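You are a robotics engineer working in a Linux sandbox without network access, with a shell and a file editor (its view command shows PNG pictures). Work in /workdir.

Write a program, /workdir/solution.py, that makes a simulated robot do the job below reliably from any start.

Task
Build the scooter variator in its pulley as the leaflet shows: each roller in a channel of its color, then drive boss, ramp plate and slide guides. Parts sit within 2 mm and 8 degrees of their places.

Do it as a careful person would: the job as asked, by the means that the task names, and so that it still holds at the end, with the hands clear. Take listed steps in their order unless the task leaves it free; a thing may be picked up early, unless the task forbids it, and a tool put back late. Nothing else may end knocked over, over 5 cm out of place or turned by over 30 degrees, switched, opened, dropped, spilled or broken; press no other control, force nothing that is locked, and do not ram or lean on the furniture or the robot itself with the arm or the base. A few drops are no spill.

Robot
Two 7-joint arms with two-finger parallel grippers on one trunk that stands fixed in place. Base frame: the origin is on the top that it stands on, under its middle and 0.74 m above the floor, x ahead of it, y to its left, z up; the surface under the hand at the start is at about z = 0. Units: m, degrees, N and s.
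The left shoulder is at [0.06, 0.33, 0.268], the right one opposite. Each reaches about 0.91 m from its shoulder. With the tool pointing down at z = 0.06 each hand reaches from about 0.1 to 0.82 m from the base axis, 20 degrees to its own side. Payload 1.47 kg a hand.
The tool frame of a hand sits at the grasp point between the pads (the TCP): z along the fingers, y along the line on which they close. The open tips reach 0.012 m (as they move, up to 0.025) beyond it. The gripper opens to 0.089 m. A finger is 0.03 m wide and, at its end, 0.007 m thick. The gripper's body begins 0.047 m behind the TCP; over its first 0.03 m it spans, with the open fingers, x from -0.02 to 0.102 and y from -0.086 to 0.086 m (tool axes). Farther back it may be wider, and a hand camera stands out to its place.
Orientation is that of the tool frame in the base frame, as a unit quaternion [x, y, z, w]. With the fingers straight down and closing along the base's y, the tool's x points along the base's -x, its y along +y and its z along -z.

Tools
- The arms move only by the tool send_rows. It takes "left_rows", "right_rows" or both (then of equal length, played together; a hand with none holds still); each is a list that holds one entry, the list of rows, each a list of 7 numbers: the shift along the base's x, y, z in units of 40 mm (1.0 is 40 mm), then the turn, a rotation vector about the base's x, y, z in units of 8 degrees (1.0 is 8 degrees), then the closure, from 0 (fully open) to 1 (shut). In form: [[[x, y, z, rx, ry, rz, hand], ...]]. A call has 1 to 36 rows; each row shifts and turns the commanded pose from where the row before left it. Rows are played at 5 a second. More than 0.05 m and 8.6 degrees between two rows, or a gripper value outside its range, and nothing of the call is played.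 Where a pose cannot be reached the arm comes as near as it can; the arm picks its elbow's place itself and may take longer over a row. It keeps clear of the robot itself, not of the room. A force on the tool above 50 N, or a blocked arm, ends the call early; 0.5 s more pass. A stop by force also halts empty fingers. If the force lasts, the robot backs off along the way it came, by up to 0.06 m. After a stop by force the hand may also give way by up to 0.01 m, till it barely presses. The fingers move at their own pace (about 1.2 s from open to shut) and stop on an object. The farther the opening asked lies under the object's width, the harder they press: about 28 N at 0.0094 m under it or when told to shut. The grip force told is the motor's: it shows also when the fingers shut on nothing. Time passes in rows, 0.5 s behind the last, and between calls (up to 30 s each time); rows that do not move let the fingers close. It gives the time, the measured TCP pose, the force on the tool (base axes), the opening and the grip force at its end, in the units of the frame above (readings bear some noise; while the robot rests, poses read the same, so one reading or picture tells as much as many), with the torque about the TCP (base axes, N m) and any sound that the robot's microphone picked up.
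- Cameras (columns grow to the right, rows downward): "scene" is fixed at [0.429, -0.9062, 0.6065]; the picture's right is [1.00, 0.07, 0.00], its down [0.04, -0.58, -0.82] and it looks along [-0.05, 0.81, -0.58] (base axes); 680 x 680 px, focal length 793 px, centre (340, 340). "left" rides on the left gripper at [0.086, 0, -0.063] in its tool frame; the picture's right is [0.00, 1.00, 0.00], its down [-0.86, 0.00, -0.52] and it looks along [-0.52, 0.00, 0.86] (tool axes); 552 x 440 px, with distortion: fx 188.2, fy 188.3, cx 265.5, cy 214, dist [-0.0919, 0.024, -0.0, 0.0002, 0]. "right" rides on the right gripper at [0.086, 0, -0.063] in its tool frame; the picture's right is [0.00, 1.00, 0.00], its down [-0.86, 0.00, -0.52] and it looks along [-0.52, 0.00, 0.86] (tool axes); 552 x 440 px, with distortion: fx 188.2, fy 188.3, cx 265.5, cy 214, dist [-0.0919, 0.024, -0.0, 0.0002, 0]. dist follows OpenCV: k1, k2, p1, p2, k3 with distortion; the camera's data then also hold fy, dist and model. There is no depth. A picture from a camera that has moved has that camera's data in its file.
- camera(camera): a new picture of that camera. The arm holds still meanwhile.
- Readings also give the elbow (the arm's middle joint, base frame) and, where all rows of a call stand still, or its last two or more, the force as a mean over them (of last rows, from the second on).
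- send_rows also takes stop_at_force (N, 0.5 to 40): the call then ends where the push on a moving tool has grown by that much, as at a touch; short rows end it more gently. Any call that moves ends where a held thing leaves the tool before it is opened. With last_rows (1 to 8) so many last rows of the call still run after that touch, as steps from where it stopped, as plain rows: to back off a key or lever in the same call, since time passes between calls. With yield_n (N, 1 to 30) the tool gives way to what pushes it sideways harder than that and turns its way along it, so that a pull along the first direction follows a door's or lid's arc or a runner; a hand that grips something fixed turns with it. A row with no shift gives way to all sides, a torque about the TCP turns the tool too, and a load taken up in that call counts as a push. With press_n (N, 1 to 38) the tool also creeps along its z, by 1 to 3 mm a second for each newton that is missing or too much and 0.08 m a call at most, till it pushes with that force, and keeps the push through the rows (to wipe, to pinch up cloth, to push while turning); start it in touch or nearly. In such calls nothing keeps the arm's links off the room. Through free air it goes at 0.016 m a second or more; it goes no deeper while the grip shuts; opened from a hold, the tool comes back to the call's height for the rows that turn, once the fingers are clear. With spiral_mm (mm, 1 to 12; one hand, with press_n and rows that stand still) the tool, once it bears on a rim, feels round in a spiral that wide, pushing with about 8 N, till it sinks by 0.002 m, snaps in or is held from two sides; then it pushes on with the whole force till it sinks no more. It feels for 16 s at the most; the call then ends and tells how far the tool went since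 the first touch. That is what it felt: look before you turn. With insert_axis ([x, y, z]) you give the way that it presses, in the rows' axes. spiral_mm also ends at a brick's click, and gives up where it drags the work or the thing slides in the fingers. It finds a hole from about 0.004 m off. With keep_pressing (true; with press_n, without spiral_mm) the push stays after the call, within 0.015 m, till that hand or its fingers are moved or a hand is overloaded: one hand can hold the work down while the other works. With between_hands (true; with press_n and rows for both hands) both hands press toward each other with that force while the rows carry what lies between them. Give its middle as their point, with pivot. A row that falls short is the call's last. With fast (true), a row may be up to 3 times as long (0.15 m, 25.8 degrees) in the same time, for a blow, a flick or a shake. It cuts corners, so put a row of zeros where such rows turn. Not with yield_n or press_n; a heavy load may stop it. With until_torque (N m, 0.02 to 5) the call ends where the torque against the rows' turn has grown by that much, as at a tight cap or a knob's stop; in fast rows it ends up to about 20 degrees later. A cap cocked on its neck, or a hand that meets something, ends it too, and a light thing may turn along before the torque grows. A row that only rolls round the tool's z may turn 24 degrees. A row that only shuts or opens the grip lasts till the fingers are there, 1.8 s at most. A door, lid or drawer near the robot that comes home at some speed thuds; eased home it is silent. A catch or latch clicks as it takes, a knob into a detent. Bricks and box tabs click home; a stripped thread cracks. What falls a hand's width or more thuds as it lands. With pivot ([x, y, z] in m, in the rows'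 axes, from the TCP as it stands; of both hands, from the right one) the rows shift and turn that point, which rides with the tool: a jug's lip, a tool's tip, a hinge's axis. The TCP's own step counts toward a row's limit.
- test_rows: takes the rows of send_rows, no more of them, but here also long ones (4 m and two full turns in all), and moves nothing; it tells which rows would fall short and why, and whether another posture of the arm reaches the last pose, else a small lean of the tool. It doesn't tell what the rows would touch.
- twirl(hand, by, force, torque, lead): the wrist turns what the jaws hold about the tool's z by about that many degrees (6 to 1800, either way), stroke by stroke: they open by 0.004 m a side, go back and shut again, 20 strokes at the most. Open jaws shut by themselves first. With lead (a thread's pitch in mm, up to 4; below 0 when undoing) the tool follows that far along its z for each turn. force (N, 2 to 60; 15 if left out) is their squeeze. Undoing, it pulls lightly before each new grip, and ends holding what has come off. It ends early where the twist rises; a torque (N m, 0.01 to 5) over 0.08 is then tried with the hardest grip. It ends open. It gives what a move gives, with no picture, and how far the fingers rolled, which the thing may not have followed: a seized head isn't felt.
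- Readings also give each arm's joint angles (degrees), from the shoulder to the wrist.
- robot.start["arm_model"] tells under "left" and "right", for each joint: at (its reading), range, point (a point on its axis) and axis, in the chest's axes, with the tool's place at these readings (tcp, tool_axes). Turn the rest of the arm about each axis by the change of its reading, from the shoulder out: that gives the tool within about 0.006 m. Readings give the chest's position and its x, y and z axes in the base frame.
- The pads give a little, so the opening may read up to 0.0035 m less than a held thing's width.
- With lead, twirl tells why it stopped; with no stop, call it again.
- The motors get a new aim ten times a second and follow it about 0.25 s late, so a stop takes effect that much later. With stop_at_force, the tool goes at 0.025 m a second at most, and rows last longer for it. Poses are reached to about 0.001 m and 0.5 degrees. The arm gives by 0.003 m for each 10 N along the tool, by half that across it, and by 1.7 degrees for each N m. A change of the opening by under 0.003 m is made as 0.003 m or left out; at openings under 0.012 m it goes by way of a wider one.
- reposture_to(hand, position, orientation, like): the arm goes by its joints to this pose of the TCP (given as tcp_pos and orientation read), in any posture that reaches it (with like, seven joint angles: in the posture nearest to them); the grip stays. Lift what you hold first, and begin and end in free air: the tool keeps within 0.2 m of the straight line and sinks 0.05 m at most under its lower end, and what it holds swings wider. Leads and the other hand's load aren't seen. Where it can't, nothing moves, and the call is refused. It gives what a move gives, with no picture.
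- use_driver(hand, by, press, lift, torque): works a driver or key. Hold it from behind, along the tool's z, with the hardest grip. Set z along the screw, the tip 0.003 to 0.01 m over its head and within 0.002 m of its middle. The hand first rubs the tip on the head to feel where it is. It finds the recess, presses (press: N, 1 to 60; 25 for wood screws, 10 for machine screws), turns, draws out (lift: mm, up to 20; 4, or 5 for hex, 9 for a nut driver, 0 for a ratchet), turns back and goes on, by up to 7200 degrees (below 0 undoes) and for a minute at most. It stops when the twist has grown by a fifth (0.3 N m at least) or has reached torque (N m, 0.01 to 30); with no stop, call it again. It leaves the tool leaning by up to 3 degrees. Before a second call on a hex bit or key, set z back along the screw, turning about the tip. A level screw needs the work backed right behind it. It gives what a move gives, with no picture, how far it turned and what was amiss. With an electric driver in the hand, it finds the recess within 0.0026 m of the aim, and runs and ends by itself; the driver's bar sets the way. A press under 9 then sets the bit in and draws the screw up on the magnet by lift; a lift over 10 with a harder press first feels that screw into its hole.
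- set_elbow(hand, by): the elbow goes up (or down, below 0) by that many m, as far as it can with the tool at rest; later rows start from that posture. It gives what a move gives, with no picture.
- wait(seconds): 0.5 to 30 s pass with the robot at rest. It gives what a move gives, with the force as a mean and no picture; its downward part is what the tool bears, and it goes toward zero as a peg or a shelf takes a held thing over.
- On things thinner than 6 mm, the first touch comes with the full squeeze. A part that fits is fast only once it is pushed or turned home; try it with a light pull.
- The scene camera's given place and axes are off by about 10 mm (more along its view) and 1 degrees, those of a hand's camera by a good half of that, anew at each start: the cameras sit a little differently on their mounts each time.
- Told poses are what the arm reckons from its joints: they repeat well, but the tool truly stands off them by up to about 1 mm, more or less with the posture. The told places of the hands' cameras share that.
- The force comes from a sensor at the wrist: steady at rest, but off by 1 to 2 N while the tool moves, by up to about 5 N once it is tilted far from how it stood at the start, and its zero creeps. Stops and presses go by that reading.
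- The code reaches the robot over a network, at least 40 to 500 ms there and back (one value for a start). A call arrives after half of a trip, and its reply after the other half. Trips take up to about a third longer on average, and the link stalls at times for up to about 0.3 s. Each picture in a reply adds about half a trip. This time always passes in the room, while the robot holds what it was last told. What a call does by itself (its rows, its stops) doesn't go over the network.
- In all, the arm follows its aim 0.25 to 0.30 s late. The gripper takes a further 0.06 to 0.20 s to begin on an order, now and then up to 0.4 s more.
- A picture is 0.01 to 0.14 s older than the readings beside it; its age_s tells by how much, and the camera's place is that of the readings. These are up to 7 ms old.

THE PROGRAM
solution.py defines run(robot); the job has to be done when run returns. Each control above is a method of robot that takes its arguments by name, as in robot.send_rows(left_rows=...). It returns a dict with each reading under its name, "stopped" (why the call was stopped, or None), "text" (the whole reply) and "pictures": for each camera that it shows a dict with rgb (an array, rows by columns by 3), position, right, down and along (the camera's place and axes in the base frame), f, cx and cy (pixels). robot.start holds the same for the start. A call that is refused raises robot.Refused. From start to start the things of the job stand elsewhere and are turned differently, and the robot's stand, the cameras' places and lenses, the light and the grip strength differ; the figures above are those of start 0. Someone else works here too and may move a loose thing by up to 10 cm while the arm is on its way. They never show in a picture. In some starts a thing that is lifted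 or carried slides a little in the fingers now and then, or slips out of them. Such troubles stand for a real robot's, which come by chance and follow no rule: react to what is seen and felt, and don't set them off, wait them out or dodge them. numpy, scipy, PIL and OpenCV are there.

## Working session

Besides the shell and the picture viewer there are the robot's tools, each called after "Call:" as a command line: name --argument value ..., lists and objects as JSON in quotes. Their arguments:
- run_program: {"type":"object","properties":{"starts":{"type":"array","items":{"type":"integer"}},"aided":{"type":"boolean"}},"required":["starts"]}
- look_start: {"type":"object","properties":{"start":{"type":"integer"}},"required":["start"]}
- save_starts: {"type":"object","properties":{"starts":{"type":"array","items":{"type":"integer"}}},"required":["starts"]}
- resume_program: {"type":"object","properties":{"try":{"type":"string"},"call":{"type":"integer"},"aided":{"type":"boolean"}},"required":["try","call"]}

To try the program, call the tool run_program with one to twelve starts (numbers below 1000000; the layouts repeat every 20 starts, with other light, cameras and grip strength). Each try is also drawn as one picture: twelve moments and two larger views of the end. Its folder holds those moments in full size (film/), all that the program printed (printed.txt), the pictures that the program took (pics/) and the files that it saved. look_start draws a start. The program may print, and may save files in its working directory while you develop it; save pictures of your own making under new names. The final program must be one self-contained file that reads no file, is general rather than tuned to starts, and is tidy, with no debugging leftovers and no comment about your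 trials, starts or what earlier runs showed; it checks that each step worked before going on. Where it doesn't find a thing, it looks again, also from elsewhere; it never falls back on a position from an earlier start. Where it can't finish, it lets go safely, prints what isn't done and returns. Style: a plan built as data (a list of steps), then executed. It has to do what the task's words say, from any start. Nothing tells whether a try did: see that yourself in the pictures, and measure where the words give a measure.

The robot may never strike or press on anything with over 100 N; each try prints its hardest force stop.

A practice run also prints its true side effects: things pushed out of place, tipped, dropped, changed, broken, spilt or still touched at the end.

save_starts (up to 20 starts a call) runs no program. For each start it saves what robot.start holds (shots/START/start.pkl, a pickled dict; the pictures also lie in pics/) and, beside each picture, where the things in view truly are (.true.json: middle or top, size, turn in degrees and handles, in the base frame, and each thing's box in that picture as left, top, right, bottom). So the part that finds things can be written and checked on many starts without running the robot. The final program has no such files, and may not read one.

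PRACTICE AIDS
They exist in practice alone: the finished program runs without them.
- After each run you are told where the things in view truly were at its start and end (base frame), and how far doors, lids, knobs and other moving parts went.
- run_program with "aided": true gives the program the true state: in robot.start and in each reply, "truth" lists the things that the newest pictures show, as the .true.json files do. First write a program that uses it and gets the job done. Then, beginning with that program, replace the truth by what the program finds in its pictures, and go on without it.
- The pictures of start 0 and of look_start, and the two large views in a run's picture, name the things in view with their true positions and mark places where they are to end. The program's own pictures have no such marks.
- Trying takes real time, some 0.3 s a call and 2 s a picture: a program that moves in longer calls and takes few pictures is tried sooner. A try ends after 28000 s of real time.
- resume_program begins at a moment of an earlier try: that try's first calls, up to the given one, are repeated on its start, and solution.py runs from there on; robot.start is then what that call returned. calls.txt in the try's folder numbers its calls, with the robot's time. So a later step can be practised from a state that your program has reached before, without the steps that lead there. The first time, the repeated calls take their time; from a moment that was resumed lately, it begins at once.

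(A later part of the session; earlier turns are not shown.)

View /tmp/a.png

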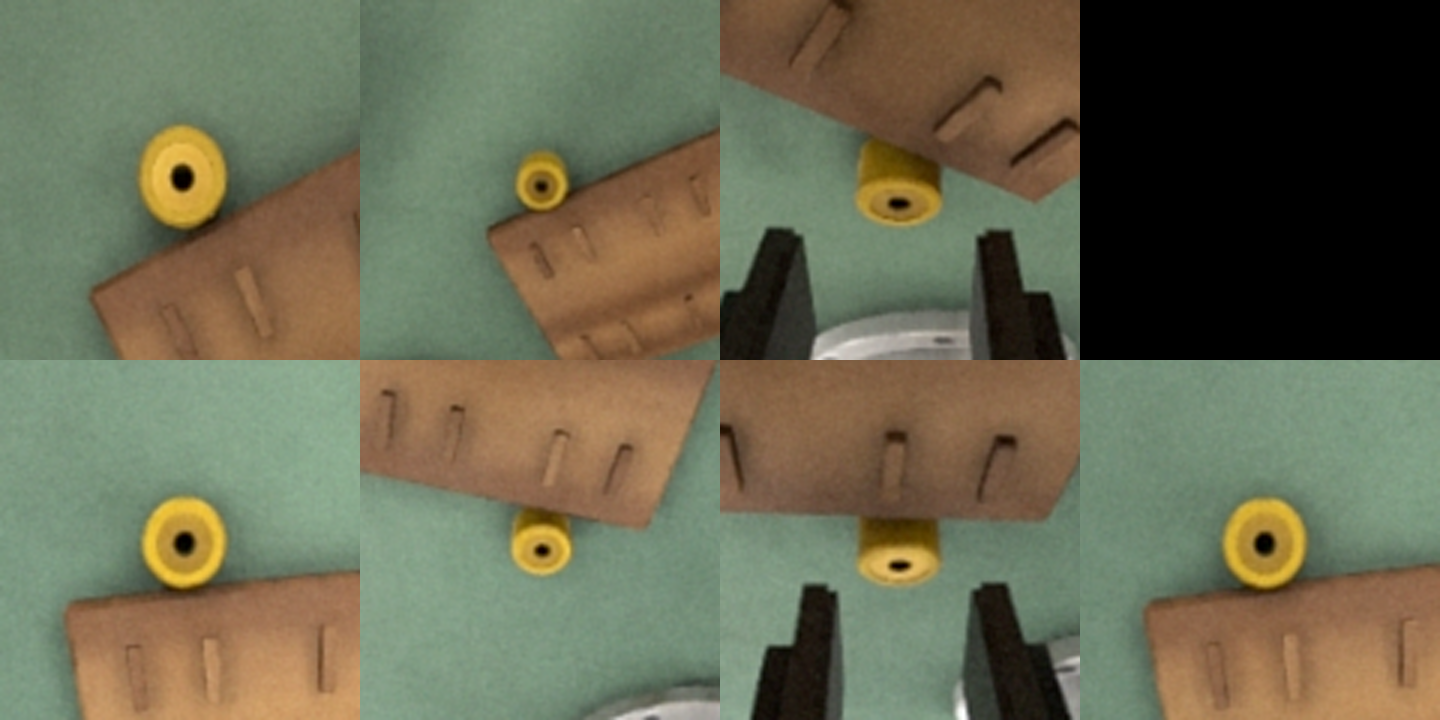

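```bash
cd /workdir && cat src/45_grips.py && cat src/32_parts.py
```

```text
# ---------------------------------------------------------------- holding a part

@dataclass(frozen=True)
class Pinch:
    """A place where the pads can hold a part, in the part's frame."""
    width: float
    face: np.ndarray            # points midway between the two faces that the pads press on
    depth: float                # how far the finger tips go beyond the middle of these
    line: tuple = None          # along which the fingers close; None is any line across the part's z
    collar: tuple = ()          # (radius, z) of rings that stand out beside the pads
    headings: tuple = tuple(range(0, 360, 30))      # from which it is taken if it stands and has no line
    cost: float = 0.0
    give: float = 0.0015        # by how much the opening may read less than the width


def on_axis(low, high):
    return lattice([0], [0], np.linspace(low, high, 6)) * MM


# The first pinch of each shape is the one with which it is seated; those askew get it out of a tight spot.
ASKEW = (-68, -45, -22, 22, 45, 68)
PINCHES = {
    "roller": [Pinch(0.015, ring(0.0085, 0, 24), 0.0, (0, 0, 1)),
               Pinch(0.020, on_axis(-6, 6), 0.003),
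               Pinch(0.018, on_axis(-6, 6) - [0, 0.0075, 0], 0.003, cost=4),
               *(Pinch(0.024, on_axis(-4, 4), 0.003, turn("y", askew) @ UP, cost=2) for askew in ASKEW)],
    "boss": [Pinch(0.020, on_axis(38, 47), 0.0065, collar=((0.016, 0.034),)),
             Pinch(0.026, on_axis(4, 24), 0.004, collar=((0.016, 0.034),)),
             Pinch(0.032, on_axis(32.5, 34), 0.006),
             Pinch(0.050, ring(0.008, 0.025, 24), 0.004, (0, 0, 1), cost=2)],
    "plate": [Pinch(0.032, on_axis(12, 17), 0.004, collar=((0.021, 0.009), (0.028, 0.009)),
                    headings=tuple(lattice([0, 120, 240], [0, -25, 25]).sum(1)), give=0.0035)],
    "guide": [Pinch(0.017, lattice([-5, 0, 5], [0], [7, 10, 13]) * MM, 0.0035, (0, 1, 0)),
              Pinch(0.015, lattice([0], [-6, 0, 6], [7, 10, 13]) * MM, 0.0035, (1, 0, 0)),
              Pinch(0.015, lattice([-3, 1, 5], [-3.5, 3.5], [7.5]) * MM, 0.002, (0, 0, 1)),
              *(Pinch(0.022, on_axis(6, 12), 0.003, polar(1, askew), cost=2) for askew in ASKEW)],
}
LEANS = (-22, -12, 0, 12, 24, 36, 50)


@dataclass
class Load:
    kind: Kind
    where: np.ndarray   # the part's frame in the tool frame

    @property
    def points(self):
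        return carry(self.where, corners(self.kind.solids))

    def balls(self):
        return np.column_stack([self.points[::3], np.full(len(self.points[::3]), 0.001)])

    def pose_for(self, where):
        return pose_of(where @ np.linalg.inv(self.where))


@dataclass
class Grasp:
    pose: np.ndarray
    pinch: Pinch
    opening: float

    def took(self, opening, squarely):
        """Whether fingers that stopped at this opening hold the part."""
        least, most = (-self.pinch.give, 0.0007) if squarely else (-0.011, 0.011)
        return opening > 0.007 and least < opening - self.pinch.width < most


def load_of(kind, tool, where):
    """What a tool holds that has closed on a part. The pads centre it and square it up."""
    held = np.linalg.inv(tool) @ where
    if kind.shape == "roller" and abs(held[1, 2]) > 0.9:
        held[:3, :3], held[1, 3] = DOWN @ LYING, 0.0
    elif where[2, 2] > 0.998 and abs(tool[2, 2]) > 0.999 and kind.shape != "roller":
        yaw = bearing(where[:3, 0]) - pose_of(tool)[3]
        held[:3, :3], held[1, 3] = DOWN @ turn("z", 90 * round(yaw / 90) if kind is GUIDE else yaw), 0.0
    return Load(kind, held)


def tilt_of(kind, rise):
    """How far a part is from the attitude in which it is seated, from the rise of its own z."""
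    angle = np.degrees(np.arccos(np.clip(rise, -1, 1)))
    return abs(angle - 90) if kind.shape == "roller" else angle


def pinch_poses(kind, pinch, where, direct, astray):
    """The poses that put the pads on a pinch, and how well each holds it.

    The direct ones hold the part so that it can go straight into the pulley."""
    if pinch.line is None:
        upright = abs(where[2, 2]) > 0.96
        yaws = bearing(where[:3, 0 if upright else 2]) + np.array(pinch.headings if upright else (0, 180))
    else:
        line = where[:3, :3] @ pinch.line
        yaws = bearing(line) + np.array([90, -90] if abs(line[2]) < 0.45 else [])
    if not direct:
        choices = LEANS, span(0.01, 0.005), np.arange(-0.009, 0.003, 0.001) if astray else span(0.005, 0.0025)
    elif kind.shape == "roller":
        choices = LEANS[:-1], span(0.008, 0.004), [0, -0.002, -0.004]
    else:
        choices = [0], [0], [0]
    yaw, lean, aside, deeper = lattice(yaws, *choices).T
    reach, poses = finger_reach(pinch.width), np.column_stack([np.zeros((len(yaw), 3)), yaw, lean])
    axes = tool_axes(poses)
    offsets = np.column_stack([aside, 0 * aside, pinch.depth + deeper - reach])
    poses[:, :3] = carry(where, pinch.face.mean(0)) + np.einsum("nij,nj->ni", axes, offsets)

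    def in_tool(points):
        return np.moveaxis((carry(where, points) - poses[:, None, :3]) @ axes, -1, 0)

    x, _, z = in_tool(pinch.face)
    cover = ((abs(x) < FINGER_HALF_WIDTH - 0.0015) & (z < reach - 0.0018)).mean(1)
    for radius, height in pinch.collar:
        x, y, z = in_tool(ring(radius, height, 36))
        cover[((abs(x) < FINGER_HALF_WIDTH + 0.001) & (z < reach + 0.001) & (abs(y) > pinch.width / 2)).any(1)] = 0
    return poses[cover > 0.15], (2 * np.sqrt(cover) - 40 * abs(aside) - pinch.cost)[cover > 0.15]


def awkwardness(kind, pinch, where, poses):
    """For each grasp: how far from upright the part stays, and how far it falls, when set down at its best lean."""
    ups = tool_axes(lattice([0], [0], [0], [0], np.linspace(LEANS[0], LEANS[-1], 19)))[:, 2].T
    points = (carry(where, corners(kind.solids)[::5]) - poses[:, None, :3]) @ tool_axes(poses)
    tips = lattice([-FINGER_HALF_WIDTH, FINGER_HALF_WIDTH], [0], [finger_reach(pinch.width)])
    fall = ((points @ ups).min(1) - (tips @ ups).min(0)).clip(0)
    return (tilt_of(kind, where[:3, 2] @ tool_axes(poses) @ ups) / 15 + 130 * fall).min(1)


# ---------------------------------------------------------------- the seats

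@dataclass(frozen=True)
class Seat:
    origin: tuple       # where the part's frame comes, for a seat at angle 0 in the pulley's frame
    turns: tuple        # its axes there, all alike by its symmetry
    entry: float        # the height above that from which it can touch the pulley
    force: float        # with which it is felt into place
    leeway: float       # how far above its place it may be let go


SEATS = {
    "roller": Seat((0.038, 0, 0.045), tuple(turn("z", flip) @ turn("y", lean) @ LYING
                                            for flip in (0, 180) for lean in (0, 12, -12)), 0.008, 4, 0.0015),
    "boss": Seat((0, 0, 0.016), tuple(turn("z", range(0, 360, 30))), 0.033, 12, 0.018),
    "plate": Seat((0, 0, 0.0455), tuple(turn("z", FINS)), 0.017, 6, 0.0025),
    "guide": Seat((GUIDE_RADIUS, 0, 0.0487), (np.eye(3),), 0.014, 5, 0.0025),
}


# ---------------------------------------------------------------- finding the parts

@dataclass(frozen=True)
class Kind:
    name: str
    shape: str
    material: str
    size: tuple         # least and greatest square root of the area that it covers in a picture
    middle: float       # the height at which it shows where it waits
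    radius: float
    top: float

    @property
    def solids(self):
        return SHAPES[self.shape]

    def paint(self, view):
        """The image in which it stands out best."""
        if self is YELLOW:
            return (view.looks["yellow"] + view.looks["gold"]) / 2
        return view.tints if self in (BOSS, GUIDE) else view.looks[self.material]


RED = Kind("red roller", "roller", "red", (0.009, 0.029), 0.020, 0.0115, 0.030)
YELLOW = Kind("yellow roller", "roller", "yellow", (0.011, 0.028), 0.020, 0.0115, 0.030)
BOSS = Kind("drive boss", "boss", "steel", (0.018, 0.048), 0.033, 0.016, 0.050)
PLATE = Kind("ramp plate", "plate", "gold", (0.045, 0.115), 0.009, 0.053, 0.019)
GUIDE = Kind("slide guide", "guide", "dark", (0.0085, 0.031), 0.007, 0.011, 0.015)
KINDS = (PLATE, BOSS, RED, YELLOW, GUIDE)
DOUBTFUL = 1.5

LYING, REST_Z, REST_BARS_Z = turn("x", -90), 0.010, 0.014
# How each shape can come to rest, the usual way first: (axes, headings that look different).
ATTITUDES = {
    "roller": [(LYING, range(0, 180, 20)), (np.eye(3), [0]), (turn("x", -45), range(0, 360, 20))],
    "boss": [(np.eye(3), [0]), (turn("x", -84.7), range(0, 360, 20)), (turn("x", 180), [0])],
    "plate": [(np.eye(3), range(0, 120, 10)),
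              *((turn("x", 30) @ turn("z", yaw), range(0, 360, 30)) for yaw in (0, 40, 80))],
    "guide": [*((turn("x", angle), range(0, 360, 20)) for angle in (0, 180, 90, -90, 49, -49)),
              *((turn("y", angle), range(0, 360, 20)) for angle in (90, -90, -60))],
}


@dataclass(eq=False)
class Part:
    kind: Kind
    position: np.ndarray
    doubt: float                # grows with the camera's distance and with an odd look
    where: np.ndarray = None    # its frame, once it has been examined
    astray: bool = False        # it lies on the pulley, out of its seat
    clutter: list = field(default_factory=list)
    refused: list = field(default_factory=list)     # the (hand, direct) ways that have failed on it
    tried: list = field(default_factory=list)       # and the headings from which they did

    @property
    def post(self):
        return (*self.position[:2], self.kind.radius, self.kind.top)


def filled(mask):
    """The mask, with each of its patches filled out to a convex one."""
    outlines = cv2.findContours(mask, cv2.RETR_EXTERNAL, cv2.CHAIN_APPROX_SIMPLE)[0]
    result = mask.copy()
    for outline in outlines:
        cv2.fillConvexPoly(result, cv2.convexHull(outline), 1)
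    return result


def blobs(view, kind):
    """The patches in a view that have the colour and size of this kind of part.

    A roller is doubtful amid its own colour; any other part unless it stands alone on the mat or the rest."""
    looks, square = view.looks, np.ones((3, 3))
    things = cv2.morphologyEx(np.uint8((looks["ground"] < 0.5) | ~view.clear), cv2.MORPH_CLOSE, square)
    _, thing_at, thing_stats, _ = cv2.connectedComponentsWithStats(things)
    mask, red = (cv2.morphologyEx(np.uint8((looks[name] > least) & view.clear), cv2.MORPH_CLOSE, square)
                 for name, least in ((kind.material, 0.5), ("red", 0.2)))
    if kind.shape == "roller":      # a red roller's brass core belongs to it
        mask = filled(red) if kind is RED else filled(mask) & ~filled(red)
    _, labels, stats, middles = cv2.connectedComponentsWithStats(mask)
    for k in np.flatnonzero(stats[1:, cv2.CC_STAT_AREA] >= 12) + 1:
        left, top, width, _, area = stats[k]
        ray, right, down = view.rays(middles[k] + [[0, 0], [1, 0], [0, 1]])
        position = view.at_height(middles[k], kind.middle)
        distance = norm(position - view.position)
        size = distance * np.sqrt(area * norm(np.cross(right - ray, down - ray)))
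        if ray[2] > -0.4 or not kind.size[0] < size < kind.size[1]:
            continue
        patch = labels == k
        straggling = area < 2.5 * np.linalg.eigvalsh(np.cov(np.nonzero(patch))).max()
        if straggling or (kind is BOSS and looks["grey"][patch].mean() < 0.1):
            continue
        around = position * [1, 1, 0] + ring(kind.radius + 0.016, 0.0, 16)
        own, ground = (np.nan_to_num(view.sample(looks[name], around)).mean()
                       for name in ("gold" if kind is YELLOW else kind.material, "ground"))
        whole = min(left, top, view.size[0] - left - width) > 0
        alone = whole and area > 0.6 * thing_stats[thing_at[patch].max(), cv2.CC_STAT_AREA]
        if kind.shape == "roller":
            yield Part(kind, position, distance + 0.3 * (not whole) + (DOUBTFUL + own) * (own > 0.35))
        elif own < 0.4 and ground > 0.4:
            yield Part(kind, position, distance + (1 - ground) + DOUBTFUL * (not alone))


def gone(view, part):
    """Whether the view shows that the part is no longer where it was."""
    offset = part.position - view.position
    if norm(offset) > part.doubt + 0.3:
        return False
    if part.kind.shape == "roller" and norm(offset[:2]) < 0.7 * abs(offset[2]):
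        points = part.position + np.vstack([ring(radius, 0, 8) for radius in (0.005, 0.009)])
        return (view.shows(part.kind.material, points) < 0.3).all()
    return (view.shows("ground", part.position + ring(0.55 * part.kind.radius, 0, 6)) > 0.8).all()


def crossing(views, points):
    """The point nearest to the lines of sight through these points, and how far they miss it."""
    ways = [(point - view.position) / norm(point - view.position) for view, point in zip(views, points)]
    across = [np.eye(3) - np.outer(way, way) for way in ways]
    point = np.linalg.solve(sum(across), sum(a @ view.position for a, view in zip(across, views)))
    return point, max(norm(a @ (point - view.position)) for a, view in zip(across, views))


def misfit_of(views, kind, where):
    compared = [Window(view, kind.paint(view), kind.solids, where, 7).compare(where, 1.3) for view in views]
    rest, whole = (sum((result[k] ** 2 + 1e-4).sum() + 1e-9 for result in compared) for k in (1, 2))
    return rest / whole


def refit(views, kind, where, tilting=False):
    freedoms = [shift([1, 0, 0]), shift([0, 1, 0]), shift(UP, 0.003)]
    turns = [np.eye(3)[k] for k in range(3)] if tilting else [UP]
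    if kind.shape in ("roller", "boss"):
        turns = list(where[:3, :2].T) if tilting else turns[:int(abs(where[2, 2]) < 0.99)]
    return fit_shape(views, kind.paint, kind.solids, where, freedoms + [spin(axis) for axis in turns])


def hover(kind, where):
    """How far the part would be above the mat or the rollers' rest, whichever is nearer."""
    lowest = carry(where, corners(kind.solids))[:, 2].min()
    return min(lowest, lowest - REST_Z, key=abs)


def rested(kind, where):
    """The frame, moved down or up onto what it lies on, if that is near."""
    gap = hover(kind, where)
    return frame(origin=-gap * UP) @ where if gap < 0.004 else where


def identify(views, kind, centre):
    """The frame in which the part's shape fits the views best; the first looks down on it."""
    points, pixel = corners(kind.solids), views[0].project(centre)
    guesses = []
    for rank, (axes, headings) in enumerate(ATTITUDES[kind.shape]):
        turned = points @ axes.T
        middle, lowest = (turned.min(0) + turned.max(0)) / 2, turned[:, 2].min()
        resting = middle[2] - lowest
        for z, heading in lattice([resting] + [centre[2]] * int(centre[2] > resting + 0.004), headings):
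            where = frame(turn("z", heading), views[0].at_height(pixel, z)) @ frame(axes, -middle)
            guesses.append((misfit_of(views, kind, where), rank, where))
    guesses.sort(key=lambda guess: guess[0])
    usual, unusual = ([guess for guess in guesses if bool(guess[1]) == odd] for odd in (False, True))
    fits = [(refit(views, kind, where), rank) for _, rank, where in usual[:3] + unusual[:8]]
    print("    hypotheses", [(rank, round(float(fit.misfit), 3)) for fit, rank in fits])  # dbg
    print("    hovers", [round(float(hover(kind, fit.where)) * 1000, 1) for fit, rank in fits])  # dbg

    def unlikely(fit, rank):
        return fit.misfit * (1.15 if rank else 1) * min(1 + ((hover(kind, fit.where) + MM) / 0.004) ** 2, 2)

    level = min(fits, key=lambda pair: unlikely(*pair))[0]
    tilted = refit(views, kind, level.where, tilting=True)
    tilt = np.degrees(np.arccos(np.clip(tilted.where[2, :3] @ level.where[2, :3], -1, 1)))
    print("    tilted", round(tilt, 1), round(float(tilted.misfit), 3))  # dbg
    sunk = carry(tilted.where, points)[:, 2].min() < -0.002
    return tilted if tilt > 7 and not sunk and tilted.misfit < 0.8 * level.misfit - 0.02 else level


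def clutter_round(views, kind, where):
    """Low posts for whatever lies or stands right next to a part."""
    points = carry(where, corners(kind.solids))
    cells = lattice(span(0.04, 0.004), span(0.04, 0.004), [0.008]) + points.mean(0) * [1, 1, 0]
    outline = cv2.convexHull(np.float32(views[0].project(points)))
    beside = [cv2.pointPolygonTest(outline, tuple(pixel), True) < -4 for pixel in views[0].project(cells)]
    taken = np.all([view.sample(view.looks["mat"], cells) < 0.3 for view in views], 0)
    return [(x, y, 0.002, 0.012) for x, y, _ in cells[taken & beside]]
```

```bash
cd /workdir && sed -n 1,420p src/60_shop.py
```

```text
# ---------------------------------------------------------------- the work

@dataclass(frozen=True)
class Step:
    kind: Kind
    angle: float = 0.0      # where its seat lies round the pulley

    def __str__(self):
        return self.kind.name + (f" at {self.angle:.0f} degrees" if self.kind not in (BOSS, PLATE) else "")


PLAN = [*(Step(RED, angle) for angle in CHANNELS["red"]),
        *(Step(YELLOW, angle) for angle in CHANNELS["yellow"]),
        Step(BOSS),
        Step(PLATE),
        *(Step(GUIDE, angle) for angle in FINS)]
TRIES_PER_STEP = 12

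CELL = 0.01
CELLS = lattice(np.arange(0, 0.85, CELL), span(0.85, CELL), [0]).reshape(85, -1, 3)
ALL_ROUND = np.arange(0, 360, 20)


class Workshop:
    def __init__(self, robot):
        self.robot = robot
        self.hands = [Hand(robot, side) for side in HANDS]
        self.hand = self.room = self.pulley = None      # the working hand, the Room, the pulley's spot
        self.overviews, self.parts, self.done = [], [], set()
        self.touched = False        # the work may have changed since it was last checked
        self.misses = Counter()     # how often a hand has found no way to a step's seat
        self.bare = np.zeros(CELLS.shape[:2], bool)

    def sector(self, step):
        """The frame on the pulley's axis whose x points to the step's seat."""
        return pulley_frame(self.pulley) @ frame(turn("z", step.angle))

    def seats(self, step):
        seat = SEATS[step.kind.shape]
        return [self.sector(step) @ frame(axes, seat.origin) for axes in seat.turns]

    def mark(self, step, done):
        self.done = self.done | {step} if done else self.done - {step}

    # ------------------------------------------------------------ getting about

    def posts(self, but=None):
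        """What stands on the mat, but for one part; for a part astray, the pulley in detail."""
        posts = [part.post for part in self.parts if part is not but and part.doubt < DOUBTFUL and not part.astray]
        if but is None or not but.astray:
            return posts + [(*self.pulley[:2], *size) for size in STAND]
        relief = [(0, 0, 0.06, 0.0405), (0, 0, 0.02, HUB_Z), *((0.0585, a, 0.002, RIM_Z) for a in range(0, 360, 5)),
                  *((r, a, 0.0015, FIN_Z) for r, a in lattice([0.0475, 0.052, 0.056], FINS))]
        for step in self.done:
            relief += {"roller": [(0.03, step.angle, 0.009, 0.046)], "boss": [(0, 0, 0.016, 0.05), (0, 0, 0.01, 0.066)],
                       "plate": [(0, 0, 0.053, PLATE_TOP), (0, 0, 0.016, 0.064)],
                       "guide": [(GUIDE_RADIUS, step.angle, 0.0105, GUIDE_TOP)]}[step.kind.shape]
        return posts + [(*carry(pulley_frame(self.pulley), polar(r, a))[:2], *size) for r, a, *size in relief]

    def gaps(self, poses, balls, posts=(), leaflet_margin=LEAFLET_MARGIN):
        return (self.room.gap(ball_centres(poses, balls), posts, leaflet_margin) - balls[:, 3]).min(-1)

    def slack(self, hand, poses):
        """How far the arm is from its own limits, from the wall and from the other arm."""
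        flange = poses[..., :3] - FLANGE * tool_axes(poses)[..., 2]
        return np.minimum.reduce([hand.slack(poses), (self.room.wall_gap(hand.elbow(poses)) - 0.08) / 0.04,
                                  (norm((flange - self.other(hand).shoulder)[..., :2]) - 0.175) / 0.06])

    def ease(self, hand, poses):
        """How well the poses suit the arm: below 0 not at all, 1 at best."""
        return np.minimum(self.slack(hand, poses), self.gaps(poses, HAND_BALLS) / 0.015)

    def roominess(self, hand, places):
        """The ease with which the upright hand works at these places, from any side."""
        yaws = bearing(places - hand.shoulder)[:, None] + 180 + span(110, 55)
        poses = np.concatenate([places[:, None].repeat(yaws.shape[1], 1), np.stack([yaws, 0 * yaws], -1)], -1)
        return self.ease(hand, poses).min(-1)

    def ways(self, hand, goal, gate):
        """The ways to a pose that keep clear of the room and of the arm's limits."""
        balls = hand.balls()
        for way in hand.ways(hand.pose, goal, gate):
            poses = np.vstack([way[0], in_steps(way, 0.02, 10)])
            if all(spare.min() >= min(0.0, spare[0]) for spare in (self.gaps(poses, balls), self.slack(hand, poses))):
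                yield way

    def travel(self, hand, options, gate=None):
        """Goes to the first pose of the first option whose poses are all in reach; returns its index."""
        refused = []
        fresh = (index for index, poses in enumerate(options)
                 if not any(alike(poses[0], options[other][0]) for other in refused))
        plain = ((index, way) for index in itertools.islice(fresh, 60)
                 for way in itertools.islice(self.ways(hand, options[index][0], gate), 3 if gate else 1))
        detours = ((index, way) for index in itertools.islice(refused, 2)
                   for way in self.ways(hand, options[index][0], None))
        for index, way in itertools.chain(itertools.islice(plain, 15), detours):
            if hand.reaches([*way[1:], *options[index][1:]]):
                if not hand.follow(way):
                    raise Failed(f"the {hand.side} hand was stopped on its way")
                return index
            refused.append(index)
        raise NoWay(f"the {hand.side} hand finds no way")

    def visit(self, hand, poses, merit=0.0):
        """Goes to the one of these poses that is best to reach."""
        ease = self.ease(hand, poses)
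        merit = merit + ease - abs(hand.roll(poses) - hand.roll(hand.pose)) / 300
        self.travel(hand, [[poses[i]] for i in np.argsort(-merit) if ease[i] > 0])

    def park(self, hand):
        """Swings the arm up and outward, as far as the room lets it."""
        out, radius, roll = lattice(np.arange(-45, 121, 15), [0.25, 0.4], [-45, 45]).T
        headings = np.sign(hand.shoulder[1]) * out
        places = hand.shoulder * [1, 1, 0] + polar(radius, headings, 0.62 - 0.65 * radius)
        self.visit(hand, np.column_stack([places, headings + 180 + roll, 0 * roll]), out / 30 + 5 * radius)

    def other(self, hand):
        return next(other for other in self.hands if other is not hand)

    def take_over(self, hand):
        """Makes this the working hand, with the other out of its way."""
        try:
            if hand is not self.hand:
                self.park(self.other(hand))
                self.hand = hand
            if not hand.calibrated:
                self.calibrate(hand)
        except Failed:
            hand.setbacks += 1
            raise

    # ------------------------------------------------------------ looking

    def apart(self, view, kind):
        """The view without the pulley and its stand, if a part of this kind would blend with them."""
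        return view.without(stand_outline(self.pulley, np.inf)) if kind in (BOSS, GUIDE) else view

    def note(self, view):
        """Remembers the bare mat and the loose parts that the view shows."""
        mat, steep = view.shows("mat", CELLS), norm((CELLS - view.position)[..., :2]) < 1.3 * view.position[2]
        self.bare = np.where(steep & np.isfinite(mat), mat > 0.5, self.bare)
        self.parts = [part for part in self.parts if not gone(view, part)]
        for part in (part for kind in KINDS for part in blobs(self.apart(view, kind), kind)):
            if norm(part.position[:2] - self.pulley[:2]) < 0.082 or not self.room.holds(view, part.position):
                continue
            known = [other for other in self.parts if other.kind is part.kind
                     and norm((other.position - part.position)[:2]) < part.kind.radius + 0.012]
            if not known:
                self.parts.append(part)
            elif part.doubt < known[0].doubt + 0.05 and known[0].where is None:
                known[0].position, known[0].doubt = part.position, part.doubt

    def look_round(self):
        """Finds the leaflet and the pulley, while the wrists unwind and rise for one view after another."""
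        views = self.overviews = [hand.view_in(self.robot.start) for hand in self.hands]
        swings = [-np.copysign(45, hand.winding()) for hand in self.hands]
        for rise in (0, 0, 0.04, 0.04):
            for hand, swing in zip(self.hands, swings):
                hand.move(hand.pose + [0, 0, rise, swing, 0])
                views.append(hand.look())
            (leaflet, leaflet_fit), (pulley, pulley_fit) = find_leaflet(views), spot_pulley(views)
            print("  first look", leaflet.round(3), round(leaflet_fit, 2), pulley.round(3), round(pulley_fit, 2))  # dbg
            if leaflet_fit > 1.8 and pulley_fit > 2.6:
                break
        if min(leaflet_fit, pulley_fit) < 1.2:
            raise Failed("the leaflet and the pulley are not seen")
        self.room, self.pulley = Room(leaflet), np.r_[pulley, 0.0]
        for view in views:
            self.room.note_mat(view)
        for view in views:
            self.note(view)

    def calibrate(self, hand):
        """Looks at the pulley from several sides, to learn how the camera sits on the hand."""
        views, spots = [], []
        centre, yaws, rim_only = self.pulley, np.arange(0, 120, 3), Step(PLATE) in self.done
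        for k, roll in enumerate(np.linspace(100, -100, 5) * (1 if hand.roll(hand.pose) > 0 else -1)):
            radius, aside, twist = lattice([0.04, 0.02], np.arange(-180, 180, 30), [-30, 0, 30]).T
            places = polar(radius, 144 * k + aside, (0.115, 0.145)[k % 2]) + [*centre[:2], 0]
            poses = np.column_stack([places, bearing(places - hand.shoulder) + 180 + roll + twist, 0 * twist])
            try:
                self.visit(hand, poses, 30 * radius - abs(aside) / 200 - abs(twist) / 100)
            except NoWay:
                continue
            view = hand.look()
            self.overviews.append(view)
            spot, fit = match_marks(view, centre, 0.03, yaws, rim_only, span(0.016, 0.008))
            if fit > 0.3:
                views.append(view)
                spots.append(spot)
                centre, yaws = spots[0], spots[0][2] + span(9, 3)
        if len(views) < 3:
            if not self.other(hand).calibrated:
                self.pulley = np.r_[spot_pulley(self.overviews)[0], 0.0]
            raise Failed("the pulley's marks are not seen")
        spot, mount, agreeing = fit_pulley(views, spots, hand.mount, rim_only)
        print("  calibrated", hand.side, spot.round(4), mount.round(4), agreeing, len(views))  # dbg
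        if self.other(hand).calibrated:
            spot[2] = self.pulley[2] + wrap(spot[2] - self.pulley[2], 120)
        self.pulley, hand.mount = spot, mount
        if agreeing < (25 if rim_only else 60):
            raise Failed("the pulley's marks are not seen clearly")
        hand.calibrated = True
        for view in views:
            self.note(view)

    def see_pulley(self, view, rim_only):
        """Follows the pulley, which has some play in its stand; returns whether its marks are seen."""
        for reach, swing in ((0.002, 6), (0.008, 60)):
            matched, _ = match_marks(view, self.pulley, reach, self.pulley[2] + span(swing, 3), rim_only)
            fits = [fit_pulley([view], [guess], rim_only=rim_only) for guess in (self.pulley, matched)]
            spot, _, agreeing = max(fits, key=lambda fit: fit[2])
            print("    pulley", ((spot - self.pulley) * [1000, 1000, 1, 1000]).round(2), agreeing)  # dbg
            if agreeing >= 16:
                self.pulley = spot
                return True
        return False

    def look_at(self, hand, point, aheads=(0.08, 0.055, 0.03), yaws=ALL_ROUND, height=0.1):
        """A view of the point, with the TCP that far ahead of it. At 0.086 the camera is right above."""
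        yaw, ahead, z = lattice(yaws, aheads, [height, height + 0.06]).T
        poses = np.column_stack([polar(ahead, yaw, z) + [*point[:2], 0], yaw, 0 * yaw])
        self.visit(hand, poses, 30 * ahead - 15 * z)
        return hand.look()

    def promising(self, kind):
        return [part for part in self.parts if part.kind is kind and part.doubt < DOUBTFUL and len(part.refused) < 4]

    def search(self, kind):
        """Takes pictures from high up, from one place after another, till such a part shows."""
        known = len(self.promising(kind))
        for hand, aside, yaw in itertools.product((self.hand, self.other(self.hand)), (0, 0.25), (0, 120, 240)):
            places = self.pulley[:2] + lattice(span(0.3, 0.1), span(0.3, 0.1))
            poses = np.column_stack([places, np.tile([0.28, yaw + 60 * (aside > 0), 0], (len(places), 1))])
            try:
                self.take_over(hand)
                self.visit(hand, poses, -8 * norm(places - self.pulley[:2] - polar(aside, yaw + 60)[:2]))
            except Failed:
                continue
            view = hand.look()
            self.room.note_mat(view)
            self.note(view)
            if len(self.promising(kind)) > known:
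                return

    def examine(self, hand, part):
        """Looks at a part from close by, from above and from the side; returns the view from above."""
        kind, views, points = part.kind, [], []
        for aheads in ((0.08, 0.055, 0.03), (0.0, -0.02, -0.05)):
            view = self.look_at(hand, part.position, aheads, height=0.09 + kind.radius)
            views.append(view if part.astray else self.apart(view, kind))
            patches = lumps(views[-1], kind, self.pulley) if part.astray else blobs(views[-1], kind)
            near = [seen.position for seen in patches if norm(seen.position - part.position) < 0.024 + kind.radius]
            part.position = min(near, key=lambda position: norm(position - part.position), default=part.position)
            if not near and not points:
                part.where, part.doubt = None, part.doubt + 2 * DOUBTFUL
                self.note(views[0])
                raise Failed(f"the {kind.name} is not where it was seen")
            points.append(part.position)
        centre, miss = crossing(views, points)
        fit = identify(views, kind, centre if miss < 0.004 else points[0])
        print("    examined", (centre * 1000).round(1), round(miss * 1000, 1), (fit.where[:3, 3] * 1000).round(1), bearing(fit.where[:3, 0]).round(1), "up", fit.where[2, :3].round(2), round(fit.misfit, 3))  # dbg
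        if fit.misfit > (0.6 if part.astray else 0.45):
            part.where, part.doubt = None, part.doubt + 2 * DOUBTFUL
            raise Failed(f"what seemed a {kind.name} does not look like one")
        points = carry(fit.where, corners(kind.solids))
        if share(views[0], "mat", points.mean(0) * [1, 1, 0] + ring(kind.radius + 0.012, 0.0, 16)) > 0.8:
            fit.where[2, 3] -= points[:, 2].min()
        part.where, part.doubt = fit.where, 0.0
        part.position = carry(fit.where, corners(kind.solids)).mean(0)
        part.clutter = [] if part.astray else clutter_round(views, kind, fit.where)
        self.parts = [other for other in self.parts if other is part or other.kind is not kind
                      or norm((other.position - part.position)[:2]) > kind.radius]
        self.note(views[0])
        return views[0]

    def guide_sits(self, hand, step):
        """Whether the guide is in its place and at its height, seen from above and from the side."""
        middle, radial = self.seats(step)[0][:3, 3], self.pulley[2] + step.angle
        views = [self.look_at(hand, middle, height=0.11),
                 self.look_at(hand, middle, [0.016], radial + lattice([-90, 90], span(15, 15)).sum(1), 0.11)]
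        above, aside = (guide_misses(view, self.sector(step)) for view in views)
        print("    guide", step.angle, (above * 1000).round(1), (aside * 1000).round(1))  # dbg
        return (abs(above) < 0.0025).all() and ((aside > -0.0013) & (aside < 0.0035)).all()

    def stray_boss(self):
        """The boss, if views from all round show it on top of the pulley."""
        views = []
        for yaw in range(0, 360, 60):
            with suppress(NoWay):
                views.append(self.look_at(self.hand, self.pulley, [0.0, -0.02], yaw + span(20, 20), 0.12))
        where = boss_on_pulley(views, self.pulley) if views else None
        return [] if where is None else [Part(BOSS, carry(where, 0.025 * UP), 0.0, where, astray=True)]

    def review(self, last):
        """Checks the work after a try at a step. Whatever is unexpected gets a second look, from another side."""
        expected, yaws = set(self.done), ALL_ROUND
        for _ in range(2):
            view = self.look_at(self.hand, self.pulley, [0.055], yaws, 0.11)
            yaws = self.hand.pose[3] + np.arange(60, 301, 20)
            self.inspect(view, last)
            if self.done == expected:
                break

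    def inspect(self, view, last):
        """Learns from a view down on the pulley which steps are done and what lies astray on it."""
        closed = covered(view, self.pulley)
        if not self.see_pulley(view, closed):
            raise Failed("the pulley's marks are not seen")
        self.note(view)
        boss_missing = last.kind is BOSS and last not in self.done
        covers = self.stray_boss() if boss_missing else list(lumps(view, PLATE, self.pulley))
        taken = [step for step in PLAN if step.kind is GUIDE and closed and notch_taken(view, self.sector(step))]
        for step in PLAN:
            if step.kind is GUIDE:
                self.mark(step, step in taken and self.guide_sits(self.hand, step))
            elif step.kind is PLATE:
                self.mark(step, closed and ((taken and step in self.done) or plate_sits(view, self.pulley)))
            elif not covers:
                sector = self.sector(step)
                self.mark(step, boss_sits(view, sector) if step.kind is BOSS else roller_sits(view, sector, step.kind))

        perches = [frame(origin=0.003 * UP) @ self.seats(step)[0] for step in taken if step not in self.done]
        strays = [Part(GUIDE, where[:3, 3], 0.0, where, astray=True) for where in perches]
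        if covers and Step(PLATE) not in self.done:
            strays = covers[:1]
        for kind in (GUIDE,) if Step(PLATE) in self.done else () if covers else (RED, YELLOW):
            seated = [carry(self.sector(step), [SEATED_RADIUS[kind.shape], 0, 0])
                      for step in [*self.done, *taken] if step.kind is kind]
            strays += [part for part in lumps(view, kind, self.pulley)
                       if all(norm((part.position - place)[:2]) > 0.009 for place in seated)]
        for stray, part in itertools.product(strays, self.parts):
            if part.astray and norm(part.position - stray.position) < 0.007:
                stray.refused, stray.tried = part.refused, part.tried
        self.parts = [part for part in self.parts if not part.astray] + strays
        for stray in strays: print("    astray", stray.kind.name, (carry(np.linalg.inv(pulley_frame(self.pulley)), stray.position) * 1000).round(1))  # dbg

    # ------------------------------------------------------------ planning

    def endings(self, hand, step, load, start):
        """For each way of seating the load: the hand's pose and its merit, nan if out of reach."""
        poses = np.array([load.pose_for(seat) for seat in self.seats(step)])
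        poses[:, 2] += FINGER_HALF_WIDTH * np.sin(np.radians(abs(poses[:, 4])))
        ease = self.ease(hand, poses)
        merit = ease - abs(poses[:, 4]) / 15 - abs(hand.roll(poses) - hand.roll(start)) / 600
        return poses, np.where(ease > 0, merit, np.nan)

    def grasps(self, hand, step, part, direct):
        """The hand's grasps of a part with their merits, the best first.

        Direct ones lead straight to the seat; the others set it down better first."""
        kind = part.kind
        usual = frame(ATTITUDES[kind.shape][0][0], part.position * [1, 1, kind.shape == "roller"])
        where = usual if part.where is None else part.where
        if direct and tilt_of(kind, where[2, 2]) > 3:
            return []
        found, posts = [], self.posts(but=part)
        if carry(where, corners(kind.solids))[:, 2].min() > REST_Z / 2 and not part.astray:
            posts.append((*part.position[:2], 0.04, REST_BARS_Z + 0.002))
        margin = min(LEAFLET_MARGIN, self.room.leaflet_gap(part.position) - 0.008)
        for pinch, spare in itertools.product(PINCHES[kind.shape][:1 if direct else None], (0.014, 0.007)):
            if pinch.cost and len(found) > 40:
                break
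            poses, hold = pinch_poses(kind, pinch, where, direct, part.astray)
            ease = self.ease(hand, poses)
            poses, hold, ease = poses[ease > 0], hold[ease > 0], ease[ease > 0]
            balls = np.vstack([hand_balls(pinch.width + spare), hand_balls(pinch.width)])
            gaps = self.gaps(poses, balls, posts, margin)
            poses, hold, ease, gaps = poses[gaps > 0], hold[gaps > 0], ease[gaps > 0], gaps[gaps > 0]
            cramped = np.minimum(self.gaps(poses, balls, part.clutter, margin), gaps).clip(None, 0.002) - 0.002
            merit = ease + hold + 250 * cramped + 30 * spare - abs(poses[:, 4]) / (25 if direct else 80)
            merit -= sum(1.0 * (abs(wrap(poses[:, 3] - yaw)) < 25) for yaw in part.tried)
            if not direct:
                merit -= 3 + awkwardness(kind, pinch, where, poses)
            for pose, value in zip(poses, merit):
                ending = self.endings(hand, step, load_of(kind, tool_frame(pose), where), pose)[1] if direct else [0]
                if np.isfinite(ending).any():
                    found.append((value + np.nanmax(ending), Grasp(pose, pinch, pinch.width + spare)))
        return sorted(found, key=lambda option: -option[0])

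    def choose(self, step, parts):
        """The part to take next, the hand for it, and whether it can go straight to its seat."""
        choices = []
        for direct, part, hand in itertools.product((True, False), parts, self.hands):
            grasps = self.grasps(hand, step, part, direct)
            if grasps:
                merit = grasps[0][0] + 0.7 * (hand is self.hand) - 2 * part.doubt
                setbacks = part.refused.count((hand.side, direct)) + direct * self.misses[step, hand] + hand.setbacks
                choices.append((merit - 2.5 * setbacks, part, hand, direct))
        print("    choices", [(round(float(m), 1), p.position[:2].round(2).tolist(), h.side, d) for m, p, h, d in sorted(choices, key=lambda c: -c[0])[:3]])  # dbg
        return max(choices, key=lambda choice: choice[0])[1:] if choices else None

    # ------------------------------------------------------------ handling

    def pick(self, hand, step, part, direct, from_above):
        kind, where = part.kind, part.where
        grasps = [grasp for _, grasp in self.grasps(hand, step, part, direct)]
        if grasps:
            hand.set_opening(grasps[0].opening)
        over = carry(where, corners(kind.solids))[:, 2].max() + 0.012
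        options = [[hand.aloft(grasp.pose, max(over, CARRY_Z)), grasp.pose] for grasp in grasps]
        grasp = grasps[self.travel(hand, options)]
        part.tried.append(grasp.pose[3])
        hand.set_opening(grasp.opening)
        if part.astray: print("    stray grasp", (carry(np.linalg.inv(pulley_frame(self.pulley)), grasp.pose[:3]) * 1000).round(1), grasp.pose[3:].round(), round(grasp.pinch.width, 4), round(grasp.opening, 4), len(grasps))  # dbg
        hand.move(hand.aloft(grasp.pose, over), step=0.02, rest=2)
        if from_above is not None:
            view = self.apart(hand.look(), kind)
            where = refit([from_above, view], kind, where).where
            print("    again", ((where - part.where)[:3, 3] * 1000).round(1), round(float(misfit_of([view], kind, where)), 3), "grasp", grasp.pose[3:].round(), round(grasp.pinch.width, 4), round(grasp.opening, 4))  # dbg
            now, before = (misfit_of([one], kind, where) for one in (view, from_above))
            if now > max(0.45, 1.4 * before) or norm((where - part.where)[:2, 3]) > 0.003:
                part.where = None
                part.refused.pop()
                raise Failed(f"the {kind.name} has moved")
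            where[2, 3] = part.where[2, 3]
            where = rested(kind, where)
        pose = pose_of(where @ np.linalg.inv(part.where) @ tool_frame(grasp.pose))
        hand.move(raised(pose, hand.pose[2] - pose[2] - 0.005), step=0.015, rest=2)
        by_feel = part.astray or (kind is PLATE and not direct)
```

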